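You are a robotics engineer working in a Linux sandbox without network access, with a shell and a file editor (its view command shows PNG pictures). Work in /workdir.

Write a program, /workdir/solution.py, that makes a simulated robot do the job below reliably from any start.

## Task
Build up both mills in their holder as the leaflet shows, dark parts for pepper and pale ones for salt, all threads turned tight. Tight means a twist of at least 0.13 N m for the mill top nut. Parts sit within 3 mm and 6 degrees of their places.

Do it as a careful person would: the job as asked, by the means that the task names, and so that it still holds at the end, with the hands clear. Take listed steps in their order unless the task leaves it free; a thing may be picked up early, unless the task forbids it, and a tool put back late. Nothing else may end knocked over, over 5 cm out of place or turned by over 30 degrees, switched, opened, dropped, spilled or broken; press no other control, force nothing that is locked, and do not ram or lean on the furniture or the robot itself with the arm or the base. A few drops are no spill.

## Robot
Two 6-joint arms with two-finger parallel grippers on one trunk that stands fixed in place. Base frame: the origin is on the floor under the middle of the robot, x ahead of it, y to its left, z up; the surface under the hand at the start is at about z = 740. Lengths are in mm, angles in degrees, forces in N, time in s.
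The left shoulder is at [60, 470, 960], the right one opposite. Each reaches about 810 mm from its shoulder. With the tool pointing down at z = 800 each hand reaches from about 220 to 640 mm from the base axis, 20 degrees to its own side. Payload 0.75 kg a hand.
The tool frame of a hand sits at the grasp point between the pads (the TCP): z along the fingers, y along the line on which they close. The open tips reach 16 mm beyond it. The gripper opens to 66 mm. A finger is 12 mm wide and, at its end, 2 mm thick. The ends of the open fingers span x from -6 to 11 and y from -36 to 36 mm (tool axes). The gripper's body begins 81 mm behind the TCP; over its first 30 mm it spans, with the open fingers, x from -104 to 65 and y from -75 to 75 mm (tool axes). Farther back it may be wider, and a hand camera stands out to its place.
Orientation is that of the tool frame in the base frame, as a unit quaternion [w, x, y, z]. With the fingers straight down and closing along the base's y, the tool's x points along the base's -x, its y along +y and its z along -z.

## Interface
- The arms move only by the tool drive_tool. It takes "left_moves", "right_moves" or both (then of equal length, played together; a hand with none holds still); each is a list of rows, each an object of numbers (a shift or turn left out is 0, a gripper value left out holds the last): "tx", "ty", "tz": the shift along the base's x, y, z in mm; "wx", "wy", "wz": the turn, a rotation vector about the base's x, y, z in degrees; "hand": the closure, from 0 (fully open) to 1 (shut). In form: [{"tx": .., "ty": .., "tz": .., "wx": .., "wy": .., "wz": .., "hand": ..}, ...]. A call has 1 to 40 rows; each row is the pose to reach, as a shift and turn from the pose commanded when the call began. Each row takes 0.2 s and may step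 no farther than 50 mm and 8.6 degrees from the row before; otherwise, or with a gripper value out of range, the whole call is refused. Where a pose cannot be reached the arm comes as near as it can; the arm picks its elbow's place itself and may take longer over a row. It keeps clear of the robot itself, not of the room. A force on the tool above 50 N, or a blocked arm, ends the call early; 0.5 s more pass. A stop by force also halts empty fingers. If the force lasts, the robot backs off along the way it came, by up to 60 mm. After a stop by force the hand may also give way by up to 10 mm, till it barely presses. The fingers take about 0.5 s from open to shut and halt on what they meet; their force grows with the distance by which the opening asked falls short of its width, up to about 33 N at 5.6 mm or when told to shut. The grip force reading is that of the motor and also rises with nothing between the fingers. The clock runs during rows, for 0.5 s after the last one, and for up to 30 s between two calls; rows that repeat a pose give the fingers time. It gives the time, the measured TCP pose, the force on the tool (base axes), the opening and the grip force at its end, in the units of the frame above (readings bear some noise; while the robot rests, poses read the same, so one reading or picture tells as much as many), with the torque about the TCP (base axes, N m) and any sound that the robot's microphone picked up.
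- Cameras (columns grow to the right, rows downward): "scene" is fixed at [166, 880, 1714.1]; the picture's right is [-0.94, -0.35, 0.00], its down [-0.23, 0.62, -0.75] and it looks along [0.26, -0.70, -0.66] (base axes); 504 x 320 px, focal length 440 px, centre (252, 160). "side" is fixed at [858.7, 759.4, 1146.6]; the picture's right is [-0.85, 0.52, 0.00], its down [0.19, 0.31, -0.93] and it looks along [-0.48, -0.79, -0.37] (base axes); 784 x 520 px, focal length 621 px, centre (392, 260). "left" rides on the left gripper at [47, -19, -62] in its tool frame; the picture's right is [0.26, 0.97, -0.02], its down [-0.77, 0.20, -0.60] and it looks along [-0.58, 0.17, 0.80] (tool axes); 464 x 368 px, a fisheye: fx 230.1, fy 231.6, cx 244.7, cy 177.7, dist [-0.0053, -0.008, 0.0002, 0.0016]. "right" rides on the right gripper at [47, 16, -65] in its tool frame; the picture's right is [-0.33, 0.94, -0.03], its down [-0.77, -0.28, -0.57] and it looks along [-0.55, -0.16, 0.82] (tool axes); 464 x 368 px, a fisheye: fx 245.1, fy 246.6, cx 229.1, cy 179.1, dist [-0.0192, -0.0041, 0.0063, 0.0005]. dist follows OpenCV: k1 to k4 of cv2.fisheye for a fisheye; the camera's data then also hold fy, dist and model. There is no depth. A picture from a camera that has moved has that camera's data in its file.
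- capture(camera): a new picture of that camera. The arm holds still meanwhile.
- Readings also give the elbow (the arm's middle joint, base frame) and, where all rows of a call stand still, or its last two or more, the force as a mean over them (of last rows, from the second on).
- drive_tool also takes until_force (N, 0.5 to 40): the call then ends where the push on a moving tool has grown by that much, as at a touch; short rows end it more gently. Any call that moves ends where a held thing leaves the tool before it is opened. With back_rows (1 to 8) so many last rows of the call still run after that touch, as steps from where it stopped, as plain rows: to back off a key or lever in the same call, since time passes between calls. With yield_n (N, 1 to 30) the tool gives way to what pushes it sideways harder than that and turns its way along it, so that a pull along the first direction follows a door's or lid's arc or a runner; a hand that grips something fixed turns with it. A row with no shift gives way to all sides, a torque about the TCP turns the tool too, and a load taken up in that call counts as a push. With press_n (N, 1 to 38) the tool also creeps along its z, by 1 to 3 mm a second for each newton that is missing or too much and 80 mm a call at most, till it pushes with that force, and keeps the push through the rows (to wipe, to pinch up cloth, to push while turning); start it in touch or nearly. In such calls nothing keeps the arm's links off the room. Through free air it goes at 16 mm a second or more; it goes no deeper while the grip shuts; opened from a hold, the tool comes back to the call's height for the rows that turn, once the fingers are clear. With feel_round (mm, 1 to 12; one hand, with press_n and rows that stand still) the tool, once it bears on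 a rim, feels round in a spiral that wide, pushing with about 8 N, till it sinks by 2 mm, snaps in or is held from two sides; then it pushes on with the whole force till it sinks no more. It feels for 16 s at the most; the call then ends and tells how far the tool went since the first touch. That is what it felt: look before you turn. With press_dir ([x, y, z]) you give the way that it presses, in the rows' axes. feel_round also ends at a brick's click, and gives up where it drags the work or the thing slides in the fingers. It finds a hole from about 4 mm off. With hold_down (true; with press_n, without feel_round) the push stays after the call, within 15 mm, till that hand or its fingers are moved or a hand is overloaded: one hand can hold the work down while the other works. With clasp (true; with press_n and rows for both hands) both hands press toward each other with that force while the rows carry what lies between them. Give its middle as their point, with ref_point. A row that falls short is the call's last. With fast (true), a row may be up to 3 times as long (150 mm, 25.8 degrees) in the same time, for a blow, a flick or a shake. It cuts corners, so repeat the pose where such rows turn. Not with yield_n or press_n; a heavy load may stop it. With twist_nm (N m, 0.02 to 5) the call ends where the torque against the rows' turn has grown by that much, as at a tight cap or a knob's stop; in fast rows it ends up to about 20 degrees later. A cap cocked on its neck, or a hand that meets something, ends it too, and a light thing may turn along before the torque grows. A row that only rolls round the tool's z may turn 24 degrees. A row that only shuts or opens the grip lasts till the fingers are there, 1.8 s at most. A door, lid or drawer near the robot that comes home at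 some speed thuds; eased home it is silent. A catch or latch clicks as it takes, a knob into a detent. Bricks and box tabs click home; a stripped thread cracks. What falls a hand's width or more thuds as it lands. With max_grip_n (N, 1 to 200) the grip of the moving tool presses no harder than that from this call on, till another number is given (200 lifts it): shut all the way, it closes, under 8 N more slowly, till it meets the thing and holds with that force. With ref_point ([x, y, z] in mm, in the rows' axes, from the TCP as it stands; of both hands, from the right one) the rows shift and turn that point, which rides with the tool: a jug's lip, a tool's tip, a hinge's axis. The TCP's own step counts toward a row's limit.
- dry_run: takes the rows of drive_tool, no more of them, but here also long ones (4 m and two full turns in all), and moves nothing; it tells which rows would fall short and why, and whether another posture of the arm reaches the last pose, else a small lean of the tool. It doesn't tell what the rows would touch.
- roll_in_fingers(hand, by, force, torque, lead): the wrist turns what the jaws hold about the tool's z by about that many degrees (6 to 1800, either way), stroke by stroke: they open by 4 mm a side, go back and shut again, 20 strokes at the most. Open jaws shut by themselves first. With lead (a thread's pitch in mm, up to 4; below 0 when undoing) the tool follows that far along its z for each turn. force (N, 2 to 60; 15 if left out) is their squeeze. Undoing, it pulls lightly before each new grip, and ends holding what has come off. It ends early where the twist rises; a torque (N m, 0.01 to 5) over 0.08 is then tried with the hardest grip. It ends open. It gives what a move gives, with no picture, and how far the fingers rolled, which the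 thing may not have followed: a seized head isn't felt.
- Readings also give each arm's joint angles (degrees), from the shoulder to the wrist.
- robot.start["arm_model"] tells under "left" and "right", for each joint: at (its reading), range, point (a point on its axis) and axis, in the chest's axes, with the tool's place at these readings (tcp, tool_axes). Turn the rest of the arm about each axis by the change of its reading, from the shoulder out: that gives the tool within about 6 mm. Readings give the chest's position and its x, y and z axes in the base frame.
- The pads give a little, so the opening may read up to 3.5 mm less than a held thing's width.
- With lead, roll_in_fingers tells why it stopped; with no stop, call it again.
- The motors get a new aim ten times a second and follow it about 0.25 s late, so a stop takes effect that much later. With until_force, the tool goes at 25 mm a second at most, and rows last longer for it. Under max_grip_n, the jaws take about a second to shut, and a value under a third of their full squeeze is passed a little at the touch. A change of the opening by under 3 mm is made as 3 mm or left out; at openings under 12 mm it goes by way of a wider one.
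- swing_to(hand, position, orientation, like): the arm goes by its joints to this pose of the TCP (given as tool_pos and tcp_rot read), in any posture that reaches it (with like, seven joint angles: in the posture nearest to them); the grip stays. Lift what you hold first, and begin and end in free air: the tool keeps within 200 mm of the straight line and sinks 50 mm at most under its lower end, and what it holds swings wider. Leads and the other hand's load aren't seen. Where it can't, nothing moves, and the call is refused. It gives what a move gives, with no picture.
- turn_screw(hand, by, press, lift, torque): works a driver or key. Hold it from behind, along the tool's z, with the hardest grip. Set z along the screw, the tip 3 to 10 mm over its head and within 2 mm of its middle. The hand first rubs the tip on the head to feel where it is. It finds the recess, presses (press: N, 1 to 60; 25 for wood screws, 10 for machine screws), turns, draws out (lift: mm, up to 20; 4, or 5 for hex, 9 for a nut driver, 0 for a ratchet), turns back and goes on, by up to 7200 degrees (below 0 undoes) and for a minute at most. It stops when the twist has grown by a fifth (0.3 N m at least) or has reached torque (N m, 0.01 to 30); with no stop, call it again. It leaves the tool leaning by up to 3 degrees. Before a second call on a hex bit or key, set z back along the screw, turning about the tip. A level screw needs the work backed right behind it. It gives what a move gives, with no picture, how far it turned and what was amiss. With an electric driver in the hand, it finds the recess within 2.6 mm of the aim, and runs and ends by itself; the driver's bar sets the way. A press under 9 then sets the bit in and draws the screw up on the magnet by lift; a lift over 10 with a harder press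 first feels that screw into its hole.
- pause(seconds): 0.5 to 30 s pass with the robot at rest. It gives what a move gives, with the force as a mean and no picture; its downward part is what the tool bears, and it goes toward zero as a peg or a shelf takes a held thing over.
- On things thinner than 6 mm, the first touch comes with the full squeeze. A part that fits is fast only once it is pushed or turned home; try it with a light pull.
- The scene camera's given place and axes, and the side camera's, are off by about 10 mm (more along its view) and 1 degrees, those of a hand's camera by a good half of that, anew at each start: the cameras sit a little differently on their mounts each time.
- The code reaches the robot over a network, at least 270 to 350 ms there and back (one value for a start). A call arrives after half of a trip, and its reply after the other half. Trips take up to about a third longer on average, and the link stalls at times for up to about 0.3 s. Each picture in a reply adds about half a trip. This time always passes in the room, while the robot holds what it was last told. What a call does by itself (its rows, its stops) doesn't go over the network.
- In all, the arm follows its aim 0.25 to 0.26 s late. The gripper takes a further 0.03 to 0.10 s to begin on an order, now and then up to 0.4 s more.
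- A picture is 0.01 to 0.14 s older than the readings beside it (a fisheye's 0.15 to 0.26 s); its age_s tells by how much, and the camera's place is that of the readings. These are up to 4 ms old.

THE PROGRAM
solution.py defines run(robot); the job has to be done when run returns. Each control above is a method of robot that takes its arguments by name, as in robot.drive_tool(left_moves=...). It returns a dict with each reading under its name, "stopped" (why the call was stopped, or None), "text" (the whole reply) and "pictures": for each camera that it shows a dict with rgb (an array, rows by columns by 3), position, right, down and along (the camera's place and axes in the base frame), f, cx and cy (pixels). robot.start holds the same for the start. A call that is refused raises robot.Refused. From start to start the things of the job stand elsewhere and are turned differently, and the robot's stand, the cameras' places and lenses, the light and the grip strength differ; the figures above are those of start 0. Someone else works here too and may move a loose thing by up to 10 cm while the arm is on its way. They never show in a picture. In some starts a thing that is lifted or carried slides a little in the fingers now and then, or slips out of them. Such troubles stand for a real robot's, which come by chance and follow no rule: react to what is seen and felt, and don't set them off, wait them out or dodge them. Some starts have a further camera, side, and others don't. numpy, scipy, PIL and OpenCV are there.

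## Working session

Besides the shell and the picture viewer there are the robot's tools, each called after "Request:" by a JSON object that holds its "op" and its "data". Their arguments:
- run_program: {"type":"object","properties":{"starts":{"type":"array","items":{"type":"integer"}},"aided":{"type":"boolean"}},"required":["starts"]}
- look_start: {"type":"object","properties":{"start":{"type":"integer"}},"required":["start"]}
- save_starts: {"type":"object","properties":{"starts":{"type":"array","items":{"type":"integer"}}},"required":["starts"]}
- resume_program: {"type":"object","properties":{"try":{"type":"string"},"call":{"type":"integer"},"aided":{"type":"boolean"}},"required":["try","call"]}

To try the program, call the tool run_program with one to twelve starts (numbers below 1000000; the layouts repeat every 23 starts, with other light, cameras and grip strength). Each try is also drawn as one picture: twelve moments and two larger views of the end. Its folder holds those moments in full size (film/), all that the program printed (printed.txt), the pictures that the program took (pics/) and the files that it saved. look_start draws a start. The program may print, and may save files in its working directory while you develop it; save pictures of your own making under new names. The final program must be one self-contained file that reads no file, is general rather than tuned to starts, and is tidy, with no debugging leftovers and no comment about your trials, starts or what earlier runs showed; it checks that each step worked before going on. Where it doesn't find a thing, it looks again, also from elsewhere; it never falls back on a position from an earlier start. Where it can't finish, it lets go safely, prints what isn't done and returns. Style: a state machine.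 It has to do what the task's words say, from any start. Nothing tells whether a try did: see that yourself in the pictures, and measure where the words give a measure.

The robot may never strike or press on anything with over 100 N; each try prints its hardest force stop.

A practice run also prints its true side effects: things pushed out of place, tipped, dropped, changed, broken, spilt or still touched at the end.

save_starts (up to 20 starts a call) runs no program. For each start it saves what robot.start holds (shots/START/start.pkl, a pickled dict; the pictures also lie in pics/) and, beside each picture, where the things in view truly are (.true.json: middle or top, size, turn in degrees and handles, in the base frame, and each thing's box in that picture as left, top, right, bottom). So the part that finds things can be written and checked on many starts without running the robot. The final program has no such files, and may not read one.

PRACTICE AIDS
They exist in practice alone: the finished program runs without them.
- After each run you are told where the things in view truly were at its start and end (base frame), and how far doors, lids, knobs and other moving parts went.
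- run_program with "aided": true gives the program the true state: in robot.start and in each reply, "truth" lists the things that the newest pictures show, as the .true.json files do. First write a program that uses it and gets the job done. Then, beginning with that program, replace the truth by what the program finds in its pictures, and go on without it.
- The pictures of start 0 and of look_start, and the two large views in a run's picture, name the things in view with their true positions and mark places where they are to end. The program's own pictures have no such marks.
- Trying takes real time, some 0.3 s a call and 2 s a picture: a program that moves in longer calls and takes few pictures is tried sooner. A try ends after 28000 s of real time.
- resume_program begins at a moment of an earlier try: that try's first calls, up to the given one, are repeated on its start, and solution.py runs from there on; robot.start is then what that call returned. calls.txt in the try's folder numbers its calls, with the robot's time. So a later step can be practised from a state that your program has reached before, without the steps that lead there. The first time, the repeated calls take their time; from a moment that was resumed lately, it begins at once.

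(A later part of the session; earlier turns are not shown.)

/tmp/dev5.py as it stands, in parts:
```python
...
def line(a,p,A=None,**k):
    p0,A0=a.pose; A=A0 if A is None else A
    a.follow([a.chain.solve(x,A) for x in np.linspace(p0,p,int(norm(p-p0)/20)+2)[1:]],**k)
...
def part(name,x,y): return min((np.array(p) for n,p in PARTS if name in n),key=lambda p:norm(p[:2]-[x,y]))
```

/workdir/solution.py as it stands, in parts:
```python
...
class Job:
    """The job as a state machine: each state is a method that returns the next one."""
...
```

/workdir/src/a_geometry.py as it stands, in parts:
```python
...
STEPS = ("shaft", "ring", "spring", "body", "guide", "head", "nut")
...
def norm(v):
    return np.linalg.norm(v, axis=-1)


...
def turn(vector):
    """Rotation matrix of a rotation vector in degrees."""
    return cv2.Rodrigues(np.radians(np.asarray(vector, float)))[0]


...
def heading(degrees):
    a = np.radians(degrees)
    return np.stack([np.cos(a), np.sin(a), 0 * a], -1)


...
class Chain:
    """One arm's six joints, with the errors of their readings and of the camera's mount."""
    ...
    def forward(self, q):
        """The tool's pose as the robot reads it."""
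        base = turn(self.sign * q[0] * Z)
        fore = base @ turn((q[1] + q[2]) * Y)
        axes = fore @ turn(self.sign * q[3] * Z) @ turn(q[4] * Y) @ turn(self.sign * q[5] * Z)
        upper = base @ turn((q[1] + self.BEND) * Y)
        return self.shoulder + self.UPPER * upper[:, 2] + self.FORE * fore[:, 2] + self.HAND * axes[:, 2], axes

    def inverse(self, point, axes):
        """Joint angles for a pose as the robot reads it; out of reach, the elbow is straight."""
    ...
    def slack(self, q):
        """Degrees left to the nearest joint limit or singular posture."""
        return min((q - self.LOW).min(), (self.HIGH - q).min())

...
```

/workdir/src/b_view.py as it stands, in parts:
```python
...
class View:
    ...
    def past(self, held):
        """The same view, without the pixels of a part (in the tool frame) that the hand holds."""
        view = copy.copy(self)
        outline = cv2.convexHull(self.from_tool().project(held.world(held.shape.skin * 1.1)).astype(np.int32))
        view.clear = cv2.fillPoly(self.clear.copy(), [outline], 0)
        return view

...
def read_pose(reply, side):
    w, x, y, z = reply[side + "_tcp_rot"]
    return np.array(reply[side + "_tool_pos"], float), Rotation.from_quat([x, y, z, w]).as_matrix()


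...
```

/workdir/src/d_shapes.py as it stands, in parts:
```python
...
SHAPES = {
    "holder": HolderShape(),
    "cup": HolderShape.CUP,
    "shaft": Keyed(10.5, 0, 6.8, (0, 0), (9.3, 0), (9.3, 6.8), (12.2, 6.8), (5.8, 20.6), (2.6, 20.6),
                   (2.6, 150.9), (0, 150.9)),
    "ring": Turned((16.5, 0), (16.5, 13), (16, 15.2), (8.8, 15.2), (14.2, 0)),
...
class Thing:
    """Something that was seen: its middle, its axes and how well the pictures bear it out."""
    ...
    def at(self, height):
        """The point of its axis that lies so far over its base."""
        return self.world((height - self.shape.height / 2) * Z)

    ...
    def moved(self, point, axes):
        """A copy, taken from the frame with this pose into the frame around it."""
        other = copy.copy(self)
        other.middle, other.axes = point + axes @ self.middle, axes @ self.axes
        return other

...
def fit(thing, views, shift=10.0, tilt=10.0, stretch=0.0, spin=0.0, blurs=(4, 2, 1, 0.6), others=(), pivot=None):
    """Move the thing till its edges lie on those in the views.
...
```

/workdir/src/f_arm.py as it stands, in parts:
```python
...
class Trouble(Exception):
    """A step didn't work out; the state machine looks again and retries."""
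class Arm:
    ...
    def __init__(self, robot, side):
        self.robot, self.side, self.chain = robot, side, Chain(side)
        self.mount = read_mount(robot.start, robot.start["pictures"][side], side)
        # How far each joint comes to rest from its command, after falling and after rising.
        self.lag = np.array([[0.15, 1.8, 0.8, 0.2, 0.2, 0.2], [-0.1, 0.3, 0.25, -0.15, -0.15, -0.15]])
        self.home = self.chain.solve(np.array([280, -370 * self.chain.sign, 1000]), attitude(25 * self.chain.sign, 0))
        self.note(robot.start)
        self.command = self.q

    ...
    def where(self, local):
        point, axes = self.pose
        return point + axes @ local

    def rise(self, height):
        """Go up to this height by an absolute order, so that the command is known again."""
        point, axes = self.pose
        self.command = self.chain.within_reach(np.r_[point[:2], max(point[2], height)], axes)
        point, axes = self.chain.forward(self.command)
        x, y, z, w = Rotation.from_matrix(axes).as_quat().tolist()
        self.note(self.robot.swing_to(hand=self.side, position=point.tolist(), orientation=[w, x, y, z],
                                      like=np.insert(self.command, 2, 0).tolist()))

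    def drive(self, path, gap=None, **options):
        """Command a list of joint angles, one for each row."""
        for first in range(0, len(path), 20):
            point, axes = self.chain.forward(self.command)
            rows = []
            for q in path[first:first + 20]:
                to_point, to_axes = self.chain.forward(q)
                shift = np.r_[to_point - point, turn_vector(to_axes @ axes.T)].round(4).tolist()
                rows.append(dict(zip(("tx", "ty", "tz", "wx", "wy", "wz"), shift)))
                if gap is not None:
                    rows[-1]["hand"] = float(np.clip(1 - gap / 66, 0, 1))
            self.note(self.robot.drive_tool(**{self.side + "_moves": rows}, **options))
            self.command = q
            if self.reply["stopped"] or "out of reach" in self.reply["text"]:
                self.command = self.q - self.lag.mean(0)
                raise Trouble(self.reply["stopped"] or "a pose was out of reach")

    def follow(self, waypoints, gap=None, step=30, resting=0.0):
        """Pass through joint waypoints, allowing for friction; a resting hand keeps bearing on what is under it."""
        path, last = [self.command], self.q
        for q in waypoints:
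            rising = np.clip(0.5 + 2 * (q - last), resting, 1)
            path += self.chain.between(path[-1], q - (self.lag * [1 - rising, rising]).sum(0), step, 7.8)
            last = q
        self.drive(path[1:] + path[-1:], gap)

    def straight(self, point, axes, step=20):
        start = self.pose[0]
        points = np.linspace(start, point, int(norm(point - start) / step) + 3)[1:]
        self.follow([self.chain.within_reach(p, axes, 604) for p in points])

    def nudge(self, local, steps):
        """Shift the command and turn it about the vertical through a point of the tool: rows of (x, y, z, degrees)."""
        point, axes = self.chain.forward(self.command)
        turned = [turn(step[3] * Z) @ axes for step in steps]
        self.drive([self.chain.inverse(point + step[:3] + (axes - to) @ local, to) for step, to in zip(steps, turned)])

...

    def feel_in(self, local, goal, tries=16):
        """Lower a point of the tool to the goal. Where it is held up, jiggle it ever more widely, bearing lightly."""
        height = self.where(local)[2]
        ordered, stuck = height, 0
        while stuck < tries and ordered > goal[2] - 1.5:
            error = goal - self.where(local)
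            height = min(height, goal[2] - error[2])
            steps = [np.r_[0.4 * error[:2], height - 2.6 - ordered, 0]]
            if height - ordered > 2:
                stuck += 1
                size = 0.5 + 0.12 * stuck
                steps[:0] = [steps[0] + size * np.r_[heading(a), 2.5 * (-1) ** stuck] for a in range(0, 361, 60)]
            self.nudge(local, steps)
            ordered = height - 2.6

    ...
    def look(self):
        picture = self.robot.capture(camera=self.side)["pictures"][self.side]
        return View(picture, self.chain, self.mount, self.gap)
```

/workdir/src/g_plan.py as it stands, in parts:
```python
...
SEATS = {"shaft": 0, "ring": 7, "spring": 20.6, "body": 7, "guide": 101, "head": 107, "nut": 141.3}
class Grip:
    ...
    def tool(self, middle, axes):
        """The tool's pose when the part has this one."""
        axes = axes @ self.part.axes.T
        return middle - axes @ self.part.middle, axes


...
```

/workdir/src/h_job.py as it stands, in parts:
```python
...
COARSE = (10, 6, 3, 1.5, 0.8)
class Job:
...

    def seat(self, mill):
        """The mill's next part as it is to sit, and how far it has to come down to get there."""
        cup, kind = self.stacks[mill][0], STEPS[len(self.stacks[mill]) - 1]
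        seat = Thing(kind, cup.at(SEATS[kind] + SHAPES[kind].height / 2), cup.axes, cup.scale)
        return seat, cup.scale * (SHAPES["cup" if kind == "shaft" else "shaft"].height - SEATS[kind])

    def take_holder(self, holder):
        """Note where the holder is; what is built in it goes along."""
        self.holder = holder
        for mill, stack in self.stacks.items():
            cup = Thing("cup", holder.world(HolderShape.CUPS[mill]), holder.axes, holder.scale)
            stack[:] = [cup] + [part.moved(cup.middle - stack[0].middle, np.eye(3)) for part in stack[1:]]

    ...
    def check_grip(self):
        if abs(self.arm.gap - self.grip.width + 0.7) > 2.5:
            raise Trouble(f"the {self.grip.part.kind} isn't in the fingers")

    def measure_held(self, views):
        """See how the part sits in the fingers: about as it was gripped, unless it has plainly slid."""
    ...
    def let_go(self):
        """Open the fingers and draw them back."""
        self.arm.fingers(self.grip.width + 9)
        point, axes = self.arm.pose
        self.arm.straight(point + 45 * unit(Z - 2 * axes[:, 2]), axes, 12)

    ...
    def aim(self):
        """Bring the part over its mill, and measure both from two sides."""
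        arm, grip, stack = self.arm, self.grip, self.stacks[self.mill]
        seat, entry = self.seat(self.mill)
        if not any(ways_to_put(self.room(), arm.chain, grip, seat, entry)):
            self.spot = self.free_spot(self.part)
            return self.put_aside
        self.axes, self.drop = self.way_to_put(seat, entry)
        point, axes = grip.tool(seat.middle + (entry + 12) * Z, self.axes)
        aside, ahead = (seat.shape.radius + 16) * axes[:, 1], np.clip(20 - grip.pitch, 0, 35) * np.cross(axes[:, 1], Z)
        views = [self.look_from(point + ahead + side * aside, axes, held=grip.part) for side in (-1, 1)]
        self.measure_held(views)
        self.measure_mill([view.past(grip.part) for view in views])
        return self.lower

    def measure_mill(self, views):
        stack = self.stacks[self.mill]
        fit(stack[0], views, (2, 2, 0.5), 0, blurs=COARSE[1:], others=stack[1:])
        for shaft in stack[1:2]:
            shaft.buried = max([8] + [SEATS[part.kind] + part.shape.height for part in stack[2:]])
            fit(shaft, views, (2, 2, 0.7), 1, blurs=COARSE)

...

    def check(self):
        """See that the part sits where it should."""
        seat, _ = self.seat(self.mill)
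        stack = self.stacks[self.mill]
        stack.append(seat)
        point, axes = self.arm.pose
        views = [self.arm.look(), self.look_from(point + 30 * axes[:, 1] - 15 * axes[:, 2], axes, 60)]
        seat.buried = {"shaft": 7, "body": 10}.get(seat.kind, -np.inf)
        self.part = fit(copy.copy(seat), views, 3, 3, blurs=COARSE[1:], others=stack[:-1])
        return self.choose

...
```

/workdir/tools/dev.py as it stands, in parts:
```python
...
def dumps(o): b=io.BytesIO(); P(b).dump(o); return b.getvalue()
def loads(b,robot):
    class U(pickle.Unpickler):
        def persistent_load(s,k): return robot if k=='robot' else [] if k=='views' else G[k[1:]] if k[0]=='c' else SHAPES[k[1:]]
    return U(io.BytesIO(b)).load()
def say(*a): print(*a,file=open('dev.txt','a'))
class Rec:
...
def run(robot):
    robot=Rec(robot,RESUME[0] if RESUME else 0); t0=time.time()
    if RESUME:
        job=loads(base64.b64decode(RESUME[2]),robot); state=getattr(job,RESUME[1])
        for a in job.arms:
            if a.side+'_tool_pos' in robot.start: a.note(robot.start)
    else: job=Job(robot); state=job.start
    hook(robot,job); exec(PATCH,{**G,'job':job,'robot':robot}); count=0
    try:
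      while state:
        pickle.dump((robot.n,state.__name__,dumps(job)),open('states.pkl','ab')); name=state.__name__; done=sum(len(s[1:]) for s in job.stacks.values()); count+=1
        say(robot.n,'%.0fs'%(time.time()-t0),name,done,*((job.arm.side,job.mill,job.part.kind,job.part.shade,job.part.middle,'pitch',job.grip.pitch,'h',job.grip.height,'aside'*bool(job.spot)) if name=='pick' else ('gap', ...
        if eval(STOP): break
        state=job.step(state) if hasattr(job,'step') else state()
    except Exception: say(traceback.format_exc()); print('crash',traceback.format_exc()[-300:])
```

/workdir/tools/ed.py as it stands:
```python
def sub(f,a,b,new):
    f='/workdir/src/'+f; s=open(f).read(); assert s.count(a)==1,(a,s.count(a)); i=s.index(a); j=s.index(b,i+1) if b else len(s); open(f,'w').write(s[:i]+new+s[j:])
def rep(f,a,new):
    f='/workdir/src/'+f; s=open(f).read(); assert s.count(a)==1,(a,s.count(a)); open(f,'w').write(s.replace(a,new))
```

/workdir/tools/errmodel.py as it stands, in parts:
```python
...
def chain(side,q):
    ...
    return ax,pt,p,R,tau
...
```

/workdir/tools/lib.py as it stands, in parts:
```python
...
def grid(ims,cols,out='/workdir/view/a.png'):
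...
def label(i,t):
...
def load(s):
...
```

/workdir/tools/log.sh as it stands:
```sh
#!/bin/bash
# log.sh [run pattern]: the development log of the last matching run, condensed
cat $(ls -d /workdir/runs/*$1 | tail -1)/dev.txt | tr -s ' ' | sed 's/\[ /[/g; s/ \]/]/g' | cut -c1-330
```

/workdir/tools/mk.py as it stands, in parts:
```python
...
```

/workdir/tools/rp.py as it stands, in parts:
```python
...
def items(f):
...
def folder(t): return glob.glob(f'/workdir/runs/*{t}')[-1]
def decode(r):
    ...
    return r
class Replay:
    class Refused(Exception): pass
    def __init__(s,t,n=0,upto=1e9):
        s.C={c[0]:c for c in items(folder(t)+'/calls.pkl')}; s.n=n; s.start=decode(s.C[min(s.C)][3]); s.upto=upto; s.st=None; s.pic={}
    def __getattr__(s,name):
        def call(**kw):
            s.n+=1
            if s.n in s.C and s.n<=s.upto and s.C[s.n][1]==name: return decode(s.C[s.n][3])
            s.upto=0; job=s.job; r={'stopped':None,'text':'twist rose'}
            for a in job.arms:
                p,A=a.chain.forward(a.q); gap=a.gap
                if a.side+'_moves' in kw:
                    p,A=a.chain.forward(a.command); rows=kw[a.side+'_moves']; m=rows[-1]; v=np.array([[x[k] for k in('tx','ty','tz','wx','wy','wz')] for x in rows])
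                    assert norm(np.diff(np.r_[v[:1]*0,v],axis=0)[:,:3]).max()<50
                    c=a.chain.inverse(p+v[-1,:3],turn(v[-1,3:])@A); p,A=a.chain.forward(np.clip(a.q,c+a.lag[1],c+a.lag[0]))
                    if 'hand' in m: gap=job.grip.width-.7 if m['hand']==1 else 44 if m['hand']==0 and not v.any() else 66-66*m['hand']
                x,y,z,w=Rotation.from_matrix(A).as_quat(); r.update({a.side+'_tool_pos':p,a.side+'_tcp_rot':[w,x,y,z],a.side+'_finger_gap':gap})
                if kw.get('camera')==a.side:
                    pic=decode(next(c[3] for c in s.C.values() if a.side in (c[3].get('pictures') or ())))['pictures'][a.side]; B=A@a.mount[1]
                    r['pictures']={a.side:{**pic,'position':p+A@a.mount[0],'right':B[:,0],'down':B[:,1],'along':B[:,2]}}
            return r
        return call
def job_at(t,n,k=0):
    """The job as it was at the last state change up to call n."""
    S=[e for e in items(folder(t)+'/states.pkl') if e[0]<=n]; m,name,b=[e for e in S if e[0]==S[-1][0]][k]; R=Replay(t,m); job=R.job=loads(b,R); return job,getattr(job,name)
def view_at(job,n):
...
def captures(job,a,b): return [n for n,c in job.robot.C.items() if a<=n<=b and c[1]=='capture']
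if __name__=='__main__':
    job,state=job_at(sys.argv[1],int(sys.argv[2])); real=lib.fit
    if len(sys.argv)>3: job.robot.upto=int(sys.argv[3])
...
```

```bash
cd /workdir; cat >> tools/rp.py <<'E'
E
python3 - <<'E'
s=open('/workdir/tools/rp.py').read()
s=s.replace("if __name__=='__main__':\n    job,state","""def moves(t):
    \"\"\"(n, side, commands of the rows, q before, q after) of all drive calls.\"\"\"
    S={e[0]:e[2] for e in items(folder(t)+'/states.pkl')}; out=[]; cmd={}; q={}
    for n,name,kw,r in items(folder(t)+'/calls.pkl'):
        for side in('left','right'):
            ch=Chain(side)
            if side+'_tool_pos' not in r: continue
            q1=ch.inverse(*read_pose(r,side))
            if name=='swing_to' and kw['hand']==side: cmd[side]=np.delete(kw['like'],2)
            if side+'_moves' in kw:
                p,A=ch.forward(cmd[side]); cs=np.array([cmd[side]]+[ch.inverse(p+[m['tx'],m['ty'],m['tz']],turn([m['wx'],m['wy'],m['wz']])@A) for m in kw[side+'_moves']]); cmd[side]=cs[-1]; out.append((n,side,cs,q[side],q1))
            q[side]=q1
        if n in S: cmd={a.side:a.command for a in loads(S[n],None).arms}
    return out
if __name__=='__main__':
    job,state""")
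open('/workdir/tools/rp.py','w').write(s)
E
cat tools/plot.py; tools/py <<'E'
np.set_printoptions(precision=2,suppress=True)
M=moves('021_start5')
for n,side,cs,a,b in M:
    if 174<=n<=187 or 101<=n<=114: print(n,len(cs)-1,'dc',(cs[-1]-cs[0])[:5],'dq',(b-a)[:5],'e',b-cs[-1])
E
```

```text
import cv2,numpy as np
COL=[(0,0,220),(0,150,0),(220,0,0),(0,140,200),(200,0,200),(0,0,0),(150,150,0)]
def panel(series,w=1500,h=240,title='',x=None,lim=None):
    im=np.full((h,w,3),255,np.uint8); S=np.array(series,float); lo,hi=lim or (np.nanmin(S),np.nanmax(S)); hi+=1e-9
    x=np.arange(S.shape[1]) if x is None else np.array(x)
    X=50+(x-x.min())/(np.ptp(x))*(w-60); Y=lambda v:h-10-(v-lo)/(hi-lo)*(h-20)
    st=10**np.floor(np.log10((hi-lo)/2)); st*=5 if (hi-lo)/st>16 else 2 if (hi-lo)/st>8 else 1
    for v in np.arange(np.ceil(lo/st),np.floor(hi/st)+1)*st:
        cv2.line(im,(45,int(Y(v))),(w,int(Y(v))),(220,220,220)); cv2.putText(im,'%g'%round(v,4),(0,int(Y(v))+4),0,.4,(0,0,0))
    for s,c in zip(S,COL):
        P=np.c_[X,Y(s)].astype(np.int32); cv2.polylines(im,[P],False,c,1,cv2.LINE_AA)
        for p in P: cv2.circle(im,tuple(map(int,p)),1,c,-1)
    cv2.putText(im,title,(60,14),0,.5,(0,0,0)); return im
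101 4 dc [-0.33  4.93 -8.58 -1.6   1.44] dq [-0.1   3.25 -7.83 -1.25  1.1 ] e [ 0.16  0.38  1.04 -0.21 -0.25 -0.14]
102 1 dc [ 0.03  0.81 -0.42  0.16 -0.28] dq [ 0.05  0.78 -0.6  -0.11 -0.17] e [ 0.18  0.35  0.86 -0.48 -0.14  0.25]
104 1 dc [ 0.04  0.46 -0.1   0.15 -0.26] dq [ 0.    0.46  0.03  0.03 -0.2 ] e [ 0.14  0.34  0.99 -0.6  -0.07  0.36]
105 1 dc [ 0.06  0.38 -0.45 -0.03  0.01] dq [-0.05  0.52 -0.79  0.07  0.23] e [ 0.03  0.48  0.65 -0.5   0.15  0.25]
106 1 dc [ 0.04  0.16  0.13  0.12 -0.22] dq [ 0.04  0.26 -0.01 -0.08 -0.21] e [ 0.02  0.58  0.51 -0.7   0.17  0.48]
107 1 dc [ 0.04  0.24  0.07  0.13 -0.23] dq [-0.01  0.15 -0.05 -0.04 -0.09] e [-0.03  0.5   0.39 -0.87  0.31  0.55]
108 1 dc [ 0.06  0.1   0.09  0.09 -0.17] dq [-0.   -0.04  0.09  0.17 -0.2 ] e [-0.1   0.36  0.39 -0.79  0.28  0.49]
109 8 dc [ 0.05 -0.1   0.2   0.05 -0.1 ] dq [ 0.01  0.02  0.46  0.55 -0.45] e [-0.14  0.48  0.65 -0.29 -0.06  0.41]
110 1 dc [ 0.01  0.08  0.14  0.09 -0.15] dq [-0.02  0.12 -0.16 -0.05  0.29] e [-0.16  0.52  0.35 -0.44  0.38  0.4 ]
111 8 dc [ 0.    0.03  0.03  0.02 -0.04] dq [-0.21  0.32 -0.34  0.56  0.4 ] e [-0.38  0.81 -0.02  0.1   0.82  0.39]
112 8 dc [-0.   -0.04  0.09  0.02 -0.03] dq [ 0.3  -0.47  1.35 -0.23 -1.52] e [-0.08  0.38  1.23 -0.15 -0.67 -0.19]
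113 1 dc [-0.    0.37 -0.03  0.14 -0.22] dq [-0.02  0.3  -0.32 -0.02  0.23] e [-0.09  0.31  0.94 -0.31 -0.22  0.02]
114 1 dc [-0.    0.16 -0.05  0.05 -0.07] dq [0. 0. 0. 0. 0.] e [-0.09  0.15  0.99 -0.36 -0.15  0.12]
174 4 dc [-3.22 -5.13  7.16  0.28 -4.28] dq [-3.13 -3.46  6.38  0.51 -4.1 ] e [ 0.21  2.22 -0.08  0.18  0.32 -0.23]
175 1 dc [-0.03 -0.03  0.21 -0.12 -0.16] dq [-0.   -0.09  0.46 -0.27 -0.3 ] e [ 0.24  2.16  0.17  0.03  0.18 -0.02]
176 1 dc [-0.03  0.16  0.18 -0.23 -0.28] dq [ 0.09  0.06  0.11 -0.39 -0.09] e [ 0.36  2.06  0.1  -0.13  0.38  0.22]
177 1 dc [-0.05  0.21  0.26 -0.33 -0.41] dq [-0.17  0.07  0.15 -0.09 -0.34] e [ 0.24  1.92 -0.01  0.12  0.44 -0.02]
178 1 dc [ 0.05  0.33  0.44 -0.63 -0.59] dq [-0.01 -0.09  0.59 -0.65 -0.95] e [ 0.18  1.5   0.14  0.1   0.08 -0.18]
179 3 dc [ 0.15 -0.94 -1.35  1.27  1.26] dq [-0.02 -0.35 -0.56  0.8   1.24] e [ 0.    2.1   0.93 -0.36  0.05  0.55]
180 5 dc [-3.21 -2.85  6.42 -0.15 -3.5 ] dq [-3.25 -3.23  5.73  0.21 -3.62] e [-0.04  1.72  0.24 -0.01 -0.06  0.13]
182 7 dc [  5.81   7.8  -13.3    1.15   7.92] dq [  6.09   6.76 -13.24   1.29   8.27] e [ 0.23  0.68  0.3   0.13  0.28 -0.  ]
184 4 dc [-2.6  -4.75  7.22 -1.14 -4.18] dq [-2.8  -3.5   7.45 -1.04 -4.46] e [ 0.03  1.93  0.53  0.24 -0.    0.07]
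185 1 dc [ 0.05  0.09 -0.16  0.02  0.08] dq [0. 0. 0. 0. 0.] e [-0.02  1.83  0.7   0.22 -0.08  0.08]
186 1 dc [ 0.05  0.26  0.07 -0.27 -0.24] dq [ 0.03 -0.02  0.03 -0.42 -0.08] e [-0.03  1.55  0.66  0.07  0.08  0.28]
187 3 dc [-0.06 -0.21 -0.37  0.64  0.69] dq [ 0.01  0.05 -0.25  0.43  0.55] e [ 0.03  1.81  0.77 -0.15 -0.06  0.32]
```

```bash
cd /workdir; tools/py <<'E'
np.set_printoptions(precision=2,suppress=True)
M=moves('021_start5'); M=[m for m in M if m[0]<230]
ims=[]
for j in range(6):
    im=np.full((300,400,3),255,np.uint8); D={-1:[],1:[]}
    for v in np.arange(-1,3.1,.5): cv2.line(im,(0,int(220-70*v)),(400,int(220-70*v)),(220,220,220)); cv2.putText(im,str(v),(0,int(220-70*v)),0,.35,(0,0,0))
    for n,side,cs,a,b in M:
        ch=Chain(side); d=cs[-1,j]-cs[max(0,len(cs)-4),j]; d1=cs[-1,j]-cs[max(0,len(cs)-3),j]
        if abs(d)>(2 if j==1 else 1) and d*d1>0 and abs(b-a)[j]>.5:
            p,A=ch.forward(b); w=p-140*A[:,2]-ch.shoulder; el=305.85*np.sin(np.radians(b[1]+11.2)); r=w@heading(ch.sign*b[0])
            x=[r,.6*r+.4*el,2*(r-el),b[4]*5,300+400*A[:,2]@heading(ch.sign*b[0]),b[4]*5][j]; e=(b-cs[-1])[j]; D[np.sign(d)].append((x,e))
            cv2.circle(im,(int(x*.6),int(220-70*e)),2,(220,0,0) if d>0 else (0,0,220),-1 if side=='right' else 1)
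    for s in D:
        x,e=np.array(D[s]).T; c=np.polyfit(x/100,e,1); print(j,s,len(x),c,'mean %.2f sd %.2f res %.2f'%(e.mean(),e.std(),(e-np.polyval(c,x/100)).std()))
    ims.append(label(im,j))
grid(ims,3)
E
```

```text
0 -1 28 [-0.05  0.26] mean 0.02 sd 0.18 res 0.18
0 1 28 [ 0.04 -0.53] mean -0.35 sd 1.04 res 1.04
1 -1 30 [0.49 0.2 ] mean 1.60 sd 0.60 res 0.19
1 1 33 [0.04 0.06] mean 0.24 sd 0.24 res 0.23
2 -1 35 [ 0.3  -0.73] mean 1.08 sd 0.49 res 0.49
2 1 38 [ 0.17 -0.88] mean 0.11 sd 0.30 res 0.28
3 -1 28 [-0.05  0.42] mean 0.27 sd 0.23 res 0.22
3 1 30 [-0.06 -0.  ] mean -0.19 sd 0.24 res 0.24
4 -1 41 [-0.03  0.32] mean 0.19 sd 0.31 res 0.31
4 1 29 [ 0.08 -0.44] mean -0.13 sd 0.24 res 0.24
5 -1 33 [ 0.09 -0.15] mean 0.13 sd 0.29 res 0.28
5 1 32 [-0.12  0.21] mean -0.12 sd 0.44 res 0.43
```

View /workdir/view/a.png

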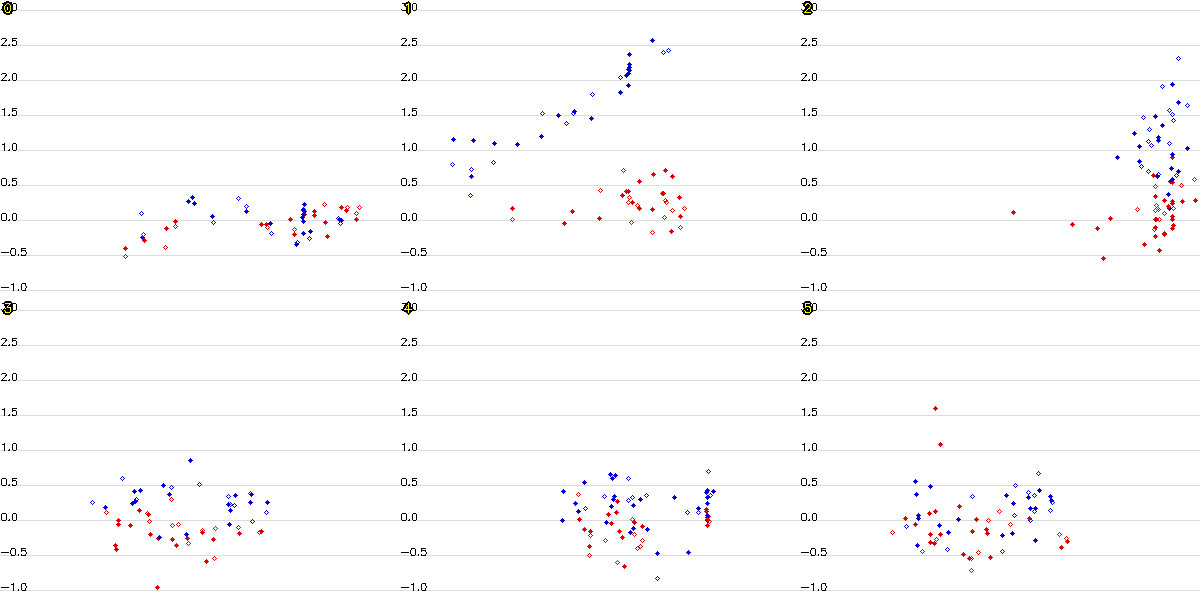

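```bash
cd /workdir; tools/py <<'E'
job,st=job_at('021_start5',168)
grid([label(cv2.resize(view_at(job,n).rgb[::-1,::-1],None,fx=.8,fy=.8),n) for n in captures(job,116,173)[:2]+captures(job,159,173)[1:]],3)
E
```

```text
(no output)
```

View /workdir/view/a.png

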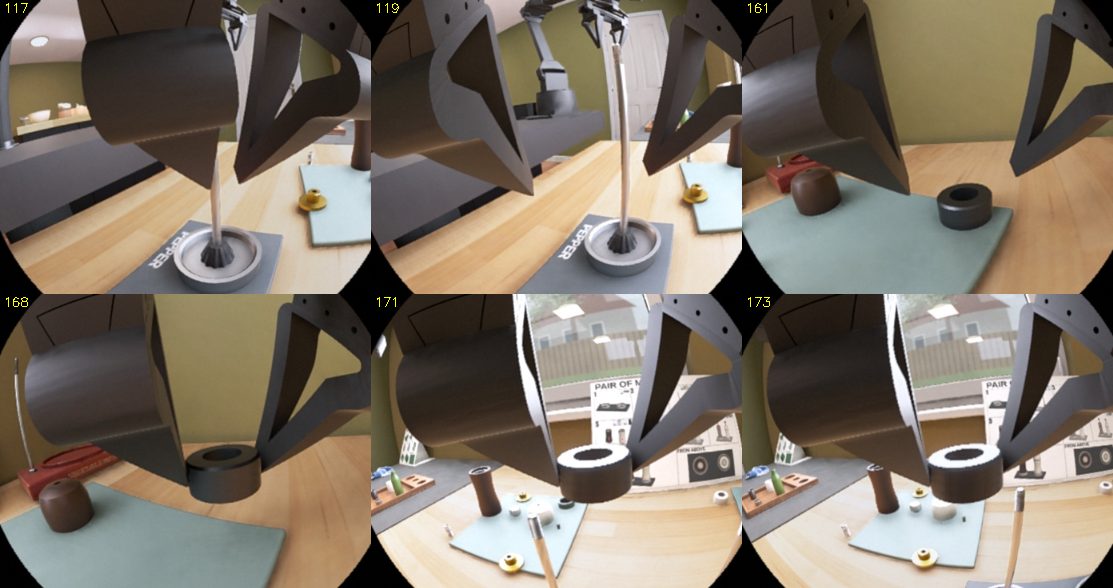

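```bash
cd /workdir/tools; python3 - <<'E'
from ed import *
rep('f_arm.py','''        self.lag = np.array([[0.15, 1.8, 0.8, 0.2, 0.2, 0.2], [-0.1, 0.3, 0.25, -0.15, -0.15, -0.15]])
''','''        self.friction = np.array([[0.1, 2.0, 1.0, 0.2, 0.2, 0.15], [-0.1, 0.3, 0.15, -0.2, -0.15, -0.15]])
''')
rep('f_arm.py','''    def rise(self''','''    def lag(self, q):
        """The friction's lags in a posture; those of the shoulder grow with its load."""
        lever = 306 * np.sin(np.radians(q[1] + Chain.BEND)) + 180 * np.sin(np.radians(q[1] + q[2]))
        return self.friction * [1, (40 + max(lever, 120)) / 410, 1, 1, 1, 1]

    def rise(self''')
rep('f_arm.py','self.q - self.lag.mean(0)','self.q - self.lag(self.q).mean(0)')
rep('f_arm.py','q - (self.lag * [1','q - (self.lag(q) * [1')
sub('f_arm.py','    def nudge(','    def feel_in(','''    def nudge(self, local, steps, free=True):
        """Shift the command and turn it about the vertical through a point of the tool: rows of (x, y, z, degrees).

        In free air, the command also skips the stretch in which friction would hold a joint still.
        """
        point, axes = self.chain.forward(self.command)
        turned = [turn(step[3] * Z) @ axes for step in steps]
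        path = np.array([self.chain.inverse(point + step[:3] + (axes - to) @ local, to) for step, to in zip(steps, turned)])
        falling, rising = self.q - self.command - self.lag(self.q)
        change = path[-1] - self.command
        skip = np.maximum(rising - 0.2, 0) * (change > 0.03) + np.minimum(falling + 0.3, 0) * (change < -0.1)
        self.drive(path + free * skip * [0, 1, 1, 0, 0, 0])

    def advance(self, local, goal, way, stops, slack=3.0):
        """Bring a point of the tool along a line to the goal, correcting at stops so far before it.

        Returns False as soon as something holds it back by more than the slack.
        """
        ahead = (goal - self.where(local)) @ way
        for number, stop in enumerate(stops):
            error = goal - ahead * way - self.where(local)
            shift = (ahead - stop) * way + error * np.clip(norm(error) / 3, 0.5, 0.9)
            self.nudge(local, np.linspace(0, np.r_[shift, 0], int(norm(shift) / 6) + 2)[1:])
            ahead = stop
            if (goal - self.where(local)) @ way > stop + slack + 5 * (number == 0):
                return False
        return True

''')
sub('h_job.py','    def seat(self','    def take_holder','''    def anchor(self, mill):
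        """What the mill's next part is centred on: the body once that is there, else the cup."""
        return [thing for thing in self.stacks[mill] if thing.kind in ("cup", "body")][-1]

    def seat(self, mill):
        """The mill's next part as it is to sit, and how far it has to come down to get there."""
        anchor, kind = self.anchor(mill), STEPS[len(self.stacks[mill]) - 1]
        height = SEATS[kind] + SHAPES[kind].height / 2 - SEATS.get(anchor.kind, 0)
        entry = SHAPES["cup" if kind == "shaft" else "shaft"].height - SEATS[kind]
        return Thing(kind, anchor.at(height), anchor.axes, anchor.scale), anchor.scale * entry

''')
sub('h_job.py','    def measure_mill(','    def check(','''    def measure_mill(self, views, shift=(2.5, 2.5, 1)):
        """See where the mill stands; tells whether it showed."""
        stack, anchor = self.stacks[self.mill], self.anchor(self.mill)
        seen = fit(copy.copy(anchor), views, shift, 0, blurs=COARSE, others=[t for t in stack if t is not anchor])
        if seen.margin > 0.22:
            stack[:] = [thing.moved(seen.middle - anchor.middle, np.eye(3)) for thing in stack]
        return seen.margin > 0.22

    def measure_rod(self, views):
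        shaft, *parts = self.stacks[self.mill][1:]
        shaft.buried = max([8] + [SEATS[part.kind] + part.shape.height for part in parts])
        shaft = fit(copy.copy(shaft), views, (2, 2, 0.7), 1, blurs=COARSE, pivot=0)
        if shaft.margin < 0.12:
            raise Trouble("the shaft isn't where it was")
        self.tip = shaft.at(shaft.shape.height)

    def thread(self):
        """Pass the part over the tip of its shaft."""
        arm, grip = self.arm, self.grip
        seat, _ = self.seat(self.mill)
        arm.straight(*grip.tool(self.tip + seat.middle - seat.at(0) + 11 * Z, self.axes))
        if seat.kind == "nut":
            arm.advance(grip.part.at(0), self.tip, -Z, (8, 6, 4, 2, -0.5, -3))
            return self.tighten
        if arm.advance(grip.part.at(0), self.tip, -Z, (8, 6, 4, 2, -0.5, -3, -6, -9)):
            return self.lower
        return self.back_off

    def lower(self):
        """Bring the part down to its seat and let go of it."""
        arm, grip = self.arm, self.grip
        seat, entry = self.seat(self.mill)
        if seat.kind == "shaft":
            arm.straight(*grip.tool(seat.middle + (entry + 10) * Z, self.axes))
        pause = max(self.drop + 5, {"shaft": 16, "ring": 16, "body": 24}.get(seat.kind, 12))
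        stops = np.arange(pause, (arm.where(grip.part.at(0)) - seat.at(0))[2] - 2, 15)[::-1]
        if not arm.advance(grip.part.at(0), seat.at(0), -Z, stops, 7):
            return self.back_off
        if seat.kind in ("shaft", "ring", "body"):
            view = arm.look()
            self.measure_held([view])
            self.measure_mill([view.past(grip.part)], (1, 1, 0.2) if seat.kind == "shaft" else (2, 2, 0.5))
            seat, _ = self.seat(self.mill)
            arm.advance(grip.part.at(0), seat.at(0), -Z, pause - np.array([2.5, 4.5, 6.5]))
        arm.feel_in(grip.part.at(0), seat.at(0) + self.drop * Z)
        self.check_grip()
        if (arm.where(grip.part.at(0)) - seat.at(0))[2] > self.drop + 3:
            return self.back_off
        self.let_go()
        return self.check

    def back_off(self):
        """Lift a part that won't go on, to aim anew."""
        seat, entry = self.seat(self.mill)
        point, axes = self.arm.pose
        self.arm.straight(point + (entry + 12 + seat.middle[2] - self.arm.where(self.grip.part.middle)[2]) * Z, axes, 10)
        return self.aim

''')
rep('h_job.py','''        self.measure_mill([view.past(grip.part) for view in views])
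        return self.lower
''','''        views = [view.past(grip.part) for view in views]
        seen = self.measure_mill(views)
        if seat.kind != "shaft":
            self.measure_rod(views)
            return self.thread
        if not seen:
            raise Trouble("the holder isn't where it was")
        return self.lower
''')
E
python3 mk.py -r 021_start5 168 -s 'name=="tighten" or count>70 or name=="back_off" and G.setdefault("bo",[]).append(1) is None and len(G["bo"])>2' -p 'for a in job.arms: a.friction=np.array([[0.1, 2.0, 1.0, 0.2, 0.2, 0.15], [-0.1, 0.3, 0.15, -0.2, -0.15, -0.15]])'
```

```text
resume 168 aim
```

Request:
{"op": "resume_program", "data": {"try": "021_start5", "call": 168, "aided": true}}

```text
start 5: the program ran to its end; ended at 319 s after 0 calls; force stops 0; side effects: mills ring pepper is still touched; picture: runs/022_start5/film.png
truly, at the start (base frame, mm): mill holder middle [512.0, -58.0, 746.0], turned -82.0 degrees; pepper grinder shaft middle [612.0, -284.0, 818.0], turned 159.0 degrees; pepper grinder ring middle [415.0, -412.0, 747.0], turned 97.0 degrees; mill spring middle [448.0, 342.0, 745.0], turned -91.0 degrees; pepper mill body middle [561.0, 306.0, 792.0], turned -24.0 degrees; shaft guide middle [434.0, 165.0, 748.0], turned -140.0 degrees; pepper mill head middle [552.0, -393.0, 757.0], turned 127.0 degrees; salt grinder shaft middle [622.0, 142.0, 818.0], turned -30.0 degrees; salt grinder ring middle [620.0, -202.0, 739.0], turned -46.0 degrees; mill spring middle [524.0, -289.0, 753.0], turned -73.0 degrees; salt mill body middle [504.0, -240.0, 792.0], turned 28.0 degrees; shaft guide middle [635.0, 259.0, 748.0], turned -159.0 degrees; salt mill head middle [561.0, 173.0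, 757.0], turned 160.0 degrees; mill top nut middle [564.0, 237.0, 749.0], turned -170.0 degrees; mill top nut middle [434.0, -246.0, 749.0], turned 71.0 degrees; parts board middle [542.0, 208.0, 742.0], turned -88.0 degrees
truly, at the end (base frame, mm): mill holder middle [346.0, -9.0, 746.0], turned -92.0 degrees; pepper grinder shaft middle [352.0, 45.0, 825.0], turned -153.0 degrees; pepper grinder ring middle [417.0, -411.0, 785.0], turned 97.0 degrees; mill spring middle [448.0, 342.0, 745.0], turned -91.0 degrees; pepper mill body middle [561.0, 306.0, 792.0], turned -24.0 degrees; shaft guide middle [433.0, 165.0, 748.0], turned -140.0 degrees; pepper mill head middle [552.0, -393.0, 757.0], turned 127.0 degrees; salt grinder shaft middle [349.0, -64.0, 825.0], turned -35.0 degrees; salt grinder ring middle [620.0, -202.0, 739.0], turned -46.0 degrees; mill spring middle [524.0, -289.0, 753.0], turned -73.0 degrees; salt mill body middle [504.0, -240.0, 792.0], turned 28.0 degrees; shaft guide middle [635.0, 259.0, 748.0], turned -159.0 degrees; salt mill head middle [561.0, 173.0, 757.0], turned 160.0 degrees; mill top nut middle [564.0, 237.0, 749.0], turned -170.0 degrees; mill top nut middle [434.0, -246.0, 749.0], turned 71.0 degrees; parts board middle [521.0, -336.0, 742.0], turned -102.0 degrees
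crash ^^^^^^^^^^^^^^^^^^^^^^^^^^^^^^^^^^^^^^^^^^^^^^^^
  File "solution.py", line 780, in follow
    path += self.chain.between(path[-1], q - (self.lag(q) * [1 - rising, rising]).sum(0), step, 7.8)
                                              ~~~~~~~~^^^
TypeError: 'numpy.ndarray' object is not callable
```

```bash
cd /workdir; bash tools/log.sh | grep -v "choose\|measure_held" | head -120
```

```text
168 0s aim 2 gap 35.0
Traceback (most recent call last):
 File "solution.py", line 1422, in run
 state=job.step(state) if hasattr(job,'step') else state()
 ~~~~~^^
 File "solution.py", line 1262, in aim
 views = [self.look_from(point + ahead + side * aside, axes, held=grip.part) for side in (-1, 1)]
 ~~~~~~~~~~~~~~^^^^^^^^^^^^^^^^^^^^^^^^^^^^^^^^^^^^^^^^^^^^^^^^^^^^
 File "solution.py", line 1074, in look_from
 self.go(self.arm, self.arm.chain.within_reach(point, axes), gap, held)
 ~~~~~~~^^^^^^^^^^^^^^^^^^^^^^^^^^^^^^^^^^^^^^^^^^^^^^^^^^^^^^^^^^^^^^^
 File "solution.py", line 1064, in go
 arm.follow(self.room(farthest=farthest).route(arm.chain, arm.q, q, gap or arm.gap, held, self.random), gap)
 ~~~~~~~~~~^^^^^^^^^^^^^^^^^^^^^^^^^^^^^^^^^^^^^^^^^^^^^^^^^^^^^^^^^^^^^^^^^^^^^^^^^^^^^^^^^^^^^^^^^^^^^^^^^
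 File "solution.py", line 780, in follow
 path += self.chain.between(path[-1], q - (self.lag(q) * [1 - rising, rising]).sum(0), step, 7.8)
 ~~~~~~~~^^^
TypeError: 'numpy.ndarray' object is not callable
```

```bash
cd /workdir/tools; python3 - <<'E'
s=open('dev.py').read()
s=s.replace("def say(*a)","""def refresh(job,start):
    class R: pass
    R.start=start; new=Job(R)
    for a,b in zip([job]+job.arms,[new]+new.arms):
        for k in list(a.__dict__):
            if hasattr(type(a),k): del a.__dict__[k]
        for k,v in b.__dict__.items(): a.__dict__.setdefault(k,v)
    return job
def say(*a)""")
open('dev.py','w').write(s)
s=open('rp.py').read()
s=s.replace("job=R.job=loads(b,R);","job=R.job=refresh(loads(b,R),START);")
s=s.replace("class Replay:","START=decode(next(items(folder('021_start5')+'/calls.pkl'))[3])\nclass Replay:")
s=s.replace("pic=decode(next(c[3] for c in s.C.values() if a.side in (c[3].get('pictures') or ())))['pictures'][a.side]","pic=START['pictures'][a.side]")
open('rp.py','w').write(s)
open('mk.py','w').write('''# mk.py [-r try call [-n state]] [-s stop expression] [-p patch code] [-f]: builds solution.py with the development layer
import argparse
from rp import *
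ap=argparse.ArgumentParser(); ap.add_argument('-r',nargs=2); ap.add_argument('-n'); ap.add_argument('-s',default='count>400'); ap.add_argument('-p',default=''); a=ap.parse_args()
R=None
if a.r:
    n=int(a.r[1]); job,state=job_at(a.r[0],n); assert job.robot.n==n; R=(n,a.n or state.__name__,base64.b64encode(dumps(job)).decode()); print('resume',R[:2])
src=''.join(open(f).read() for f in sorted(glob.glob('/workdir/src/*.py')))+open('/workdir/tools/dev.py').read()+f'RESUME={R!r}\\nSTOP={a.s!r}\\nPATCH={a.p!r}\\n'
compile(src,'s','exec'); open('/workdir/solution.py','w').write(src)
''')
s=open('dev.py').read()
s=s.replace("count+=1\n","count+=1; seen[name]=seen.get(name,0)+1; times=seen[name]\n").replace("count=0\n","count=0; seen={}\n")
open('dev.py','w').write(s)
E
timeout 550 python3 rp.py 021_start5 168 173 2>&1 | tail -8 | cut -c1-1200; rm -f dev.txt; python3 mk.py -r 021_start5 168 -s 'name=="tighten" or count>90 or name=="back_off" and times>2'
```

```text
    ~~~~~~~~~~^^^^^^^^^^^^^^^^^^^^^^^^^^^
  File "/workdir/src/f_arm.py", line 59, in drive
    self.note(self.robot.drive_tool(**{self.side + "_moves": rows}, **options))
              ~~~~~~~~~~~~~~~~~~~~~^^^^^^^^^^^^^^^^^^^^^^^^^^^^^^^^^^^^^^^^^^^
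  File "/workdir/tools/rp.py", line 29, in call
    c=a.chain.inverse(p+v[-1,:3],turn(v[-1,3:])@A); p,A=a.chain.forward(np.clip(a.q,c+a.lag[1],c+a.lag[0]))
                                                                                      ~~~~~^^^
TypeError: 'method' object is not subscriptable
resume (168, 'aim')
```

```bash
cd /workdir/tools; sed -i 's/c+a.lag\[1\],c+a.lag\[0\]/c+a.lag(c)[1],c+a.lag(c)[0]/' rp.py; timeout 550 python3 rp.py 021_start5 168 173 2>&1 | tail -8 | cut -c1-1200; rm -f dev.txt
```

```text
aim thread lower check choose pick aim thread lower check choose pick aim thread lower check choose pick aim thread lower check choose pick aim thread lower check choose pick aim thread lower check choose pick aim thread lower check choose pick aim thread lower check choose pick aim thread lower check choose pick aim thread lower check choose pick aim thread tighten 610
```

Request:
{"op": "resume_program", "data": {"try": "021_start5", "call": 168, "aided": true}}

```text
start 5: the program ran to its end; ended at 497 s after 125 calls; force stops 0; side effects: mills spring pepper is still touched; picture: runs/023_start5/film.png
truly, at the start (base frame, mm): mill holder middle [512.0, -58.0, 746.0], turned -82.0 degrees; pepper grinder shaft middle [612.0, -284.0, 818.0], turned 159.0 degrees; pepper grinder ring middle [415.0, -412.0, 747.0], turned 97.0 degrees; mill spring middle [448.0, 342.0, 745.0], turned -91.0 degrees; pepper mill body middle [561.0, 306.0, 792.0], turned -24.0 degrees; shaft guide middle [434.0, 165.0, 748.0], turned -140.0 degrees; pepper mill head middle [552.0, -393.0, 757.0], turned 127.0 degrees; salt grinder shaft middle [622.0, 142.0, 818.0], turned -30.0 degrees; salt grinder ring middle [620.0, -202.0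, 739.0], turned -46.0 degrees; mill spring middle [524.0, -289.0, 753.0], turned -73.0 degrees; salt mill body middle [504.0, -240.0, 792.0], turned 28.0 degrees; shaft guide middle [635.0, 259.0, 748.0], turned -159.0 degrees; salt mill head middle [561.0, 173.0, 757.0], turned 160.0 degrees; mill top nut middle [564.0, 237.0, 749.0], turned -170.0 degrees; mill top nut middle [434.0, -246.0, 749.0], turned 71.0 degrees; parts board middle [542.0, 208.0, 742.0], turned -88.0 degrees
truly, at the end (base frame, mm): mill holder middle [346.0, -9.0, 746.0], turned -92.0 degrees; pepper grinder shaft middle [353.0, 45.0, 825.0], turned -153.0 degrees; pepper grinder ring middle [352.0, 45.0, 761.0], turned -176.0 degrees; mill spring middle [347.0, -65.0, 918.0], turned -170.0 degrees; pepper mill body middle [561.0, 306.0, 792.0], turned -24.0 degrees; shaft guide middle [433.0, 165.0, 748.0], turned -140.0 degrees; pepper mill head middle [552.0, -393.0, 757.0], turned 127.0 degrees; salt grinder shaft middle [349.0, -64.0, 825.0], turned -34.0 degrees; salt grinder ring middle [350.0, -64.0, 761.0], turned -33.0 degrees; mill spring middle [524.0, -289.0, 753.0], turned -73.0 degrees; salt mill body middle [504.0, -240.0, 792.0], turned 28.0 degrees; shaft guide middle [635.0, 259.0, 748.0], turned -159.0 degrees; salt mill head middle [561.0, 173.0, 757.0], turned 160.0 degrees; mill top nut middle [564.0, 237.0, 749.0], turned -170.0 degrees; mill top nut middle [434.0, -246.0, 749.0], turned 71.0 degrees; parts board middle [521.0, -336.0, 742.0], turned -102.0 degrees
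```

```bash
cd /workdir; bash tools/log.sh | grep -v "choose\|measure_held\|measure_mill" | cut -c1-200 | head -130
```

```text
168 0s aim 2 gap 35.0
 fit 173 measure_rod shaft [348.4 43.1 824.2] moved [0.1 1.2 0.2] tilt 0.2 m 0.49 true-fit [3.6 1.9 0.8] tilt 0 dyaw -1
173 12s thread 2
 adv 182 True (-0.7 0.4 7.3) (-0.5 0.0 6.2) (-0.4 0.5 3.1) (0.1 -0.4 0.3) (-0.0 -0.4 -1.3) (-0.0 -0.4 -3.4) (-0.1 -0.5 -5.0) (-0.2 -0.6 -8.4)
182 20s lower 2
 adv 190 True (0.2 0.4 126.5) (0.0 0.4 113.1) (0.2 1.0 97.4) (-0.1 0.2 81.1) (-0.1 -0.4 67.1) (0.3 -0.4 53.1) (1.0 -0.6 38.3) (0.9 -1.1 22.9)
 adv 194 True (-0.2 -2.1 17.4) (-0.3 -0.0 18.5) (-0.3 0.4 16.1)
 feel 194
196 34s check 2
 fit 199 check ring [348.2 42.6 760.4] moved [-0.6 -0.7 0.] tilt 0.2 m 0.49 true-fit [3.8 2.4 0.6] tilt 0
199 37s pick 3 right salt ring salt [616.2 -205.6 738.4] pitch 10 h 9 
 fit 204 pick ring [613.6 -204.6 739.5] moved [-2.6 1. 1.1] tilt 1.9 m 0.40 true-fit [6.4 2.6 -0.5] tilt 0
 adv 208 True (-2.4 -2.9 25.8) (-4.4 -1.1 12.3) (-1.6 0.4 3.8) (0.1 1.0 -0.4)
211 50s aim 3 gap 33.8
 fit 216 measure_rod shaft [344.3 -66.4 824.4] moved [-0.2 -0.1 0.] tilt 0.4 m 0.50 true-fit [4.7 2.4 0.6] tilt 0 dyaw -3
216 60s thread 3
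 adv 225 True (-0.6 0.3 7.9) (-0.5 -0.4 6.6) (-0.4 0.0 4.8) (-0.4 0.3 1.8) (0.5 0.0 -0.5) (0.6 0.7 -3.4) (0.1 0.1 -7.4) (0.3 0.3 -9.5)
225 69s lower 3
 adv 231 True (-1.3 -0.8 132.6) (-0.5 0.8 120.1) (-1.0 -0.2 103.8) (-0.3 0.9 88.8) (-0.7 -0.3 73.7) (-0.2 0.6 58.8)
 adv 235 True (-0.0 0.6 56.1) (0.2 -0.1 53.7) (0.3 0.0 52.4)
 feel 235
237 84s check 3
 fit 240 check ring [343.8 -66.5 764.4] moved [-0.4 -0.1 3.5] tilt 3.1 m 0.29 true-fit [6.2 2.5 -3.4] tilt 0
240 89s pick 4 left salt spring None [445.7 339.2 744.9] pitch 36 h 17 
 fit 247 pick spring [445.8 339.7 744.3] moved [0.1 0.5 -0.7] tilt 1.2 m 0.25 true-fit [2.2 2.3 0.7] tilt 0
 adv 251 True (-1.0 -17.7 21.3) (-2.1 -7.4 12.7) (-0.9 -3.9 5.4) (-0.6 -0.2 1.0)
254 108s aim 4 gap 11.4
 fit 259 measure_rod shaft [345.2 -67.2 825.] moved [0.3 -0.6 0.5] tilt 0.5 m 0.58 true-fit [3.8 3.2 -0.] tilt 0 dyaw -2
259 120s thread 4
 adv 267 False (-2.4 2.4 3.8) (-1.2 -0.1 4.3) (-1.1 -0.9 4.2) (-1.2 -0.9 4.0) (-0.0 -1.8 1.4) (0.3 -0.7 -0.6) (0.7 -0.3 -0.8)
267 129s back_off 4
268 131s aim 4 gap 11.4
 fit 272 measure_rod shaft [345.3 -67.1 825.] moved [0.4 -0.5 0.5] tilt 0.5 m 0.58 true-fit [3.7 3.1 -0.] tilt 0 dyaw -2
272 137s thread 4
 adv 280 False (-1.1 2.4 3.2) (-0.3 -0.9 5.1) (-0.6 -0.0 5.0) (-0.7 0.5 3.1) (-0.2 -0.2 -0.7) (0.4 0.1 -0.8) (2.0 -0.9 -0.6)
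280 146s back_off 4
281 149s aim 4 gap 11.2
 fit 285 measure_rod shaft [345.1 -67.2 825.1] moved [0.3 -0.6 0.6] tilt 0.4 m 0.59 true-fit [3.9 3.2 -0.1] tilt 0 dyaw -2
285 154s thread 4
 adv 293 False (-0.7 1.1 3.7) (-0.3 0.2 5.6) (-0.2 -0.0 5.6) (-0.6 -0.4 2.2) (-0.8 -0.6 -0.2) (-0.4 -1.4 -0.6) (0.8 -1.3 -0.7)
293 161s back_off 4
```

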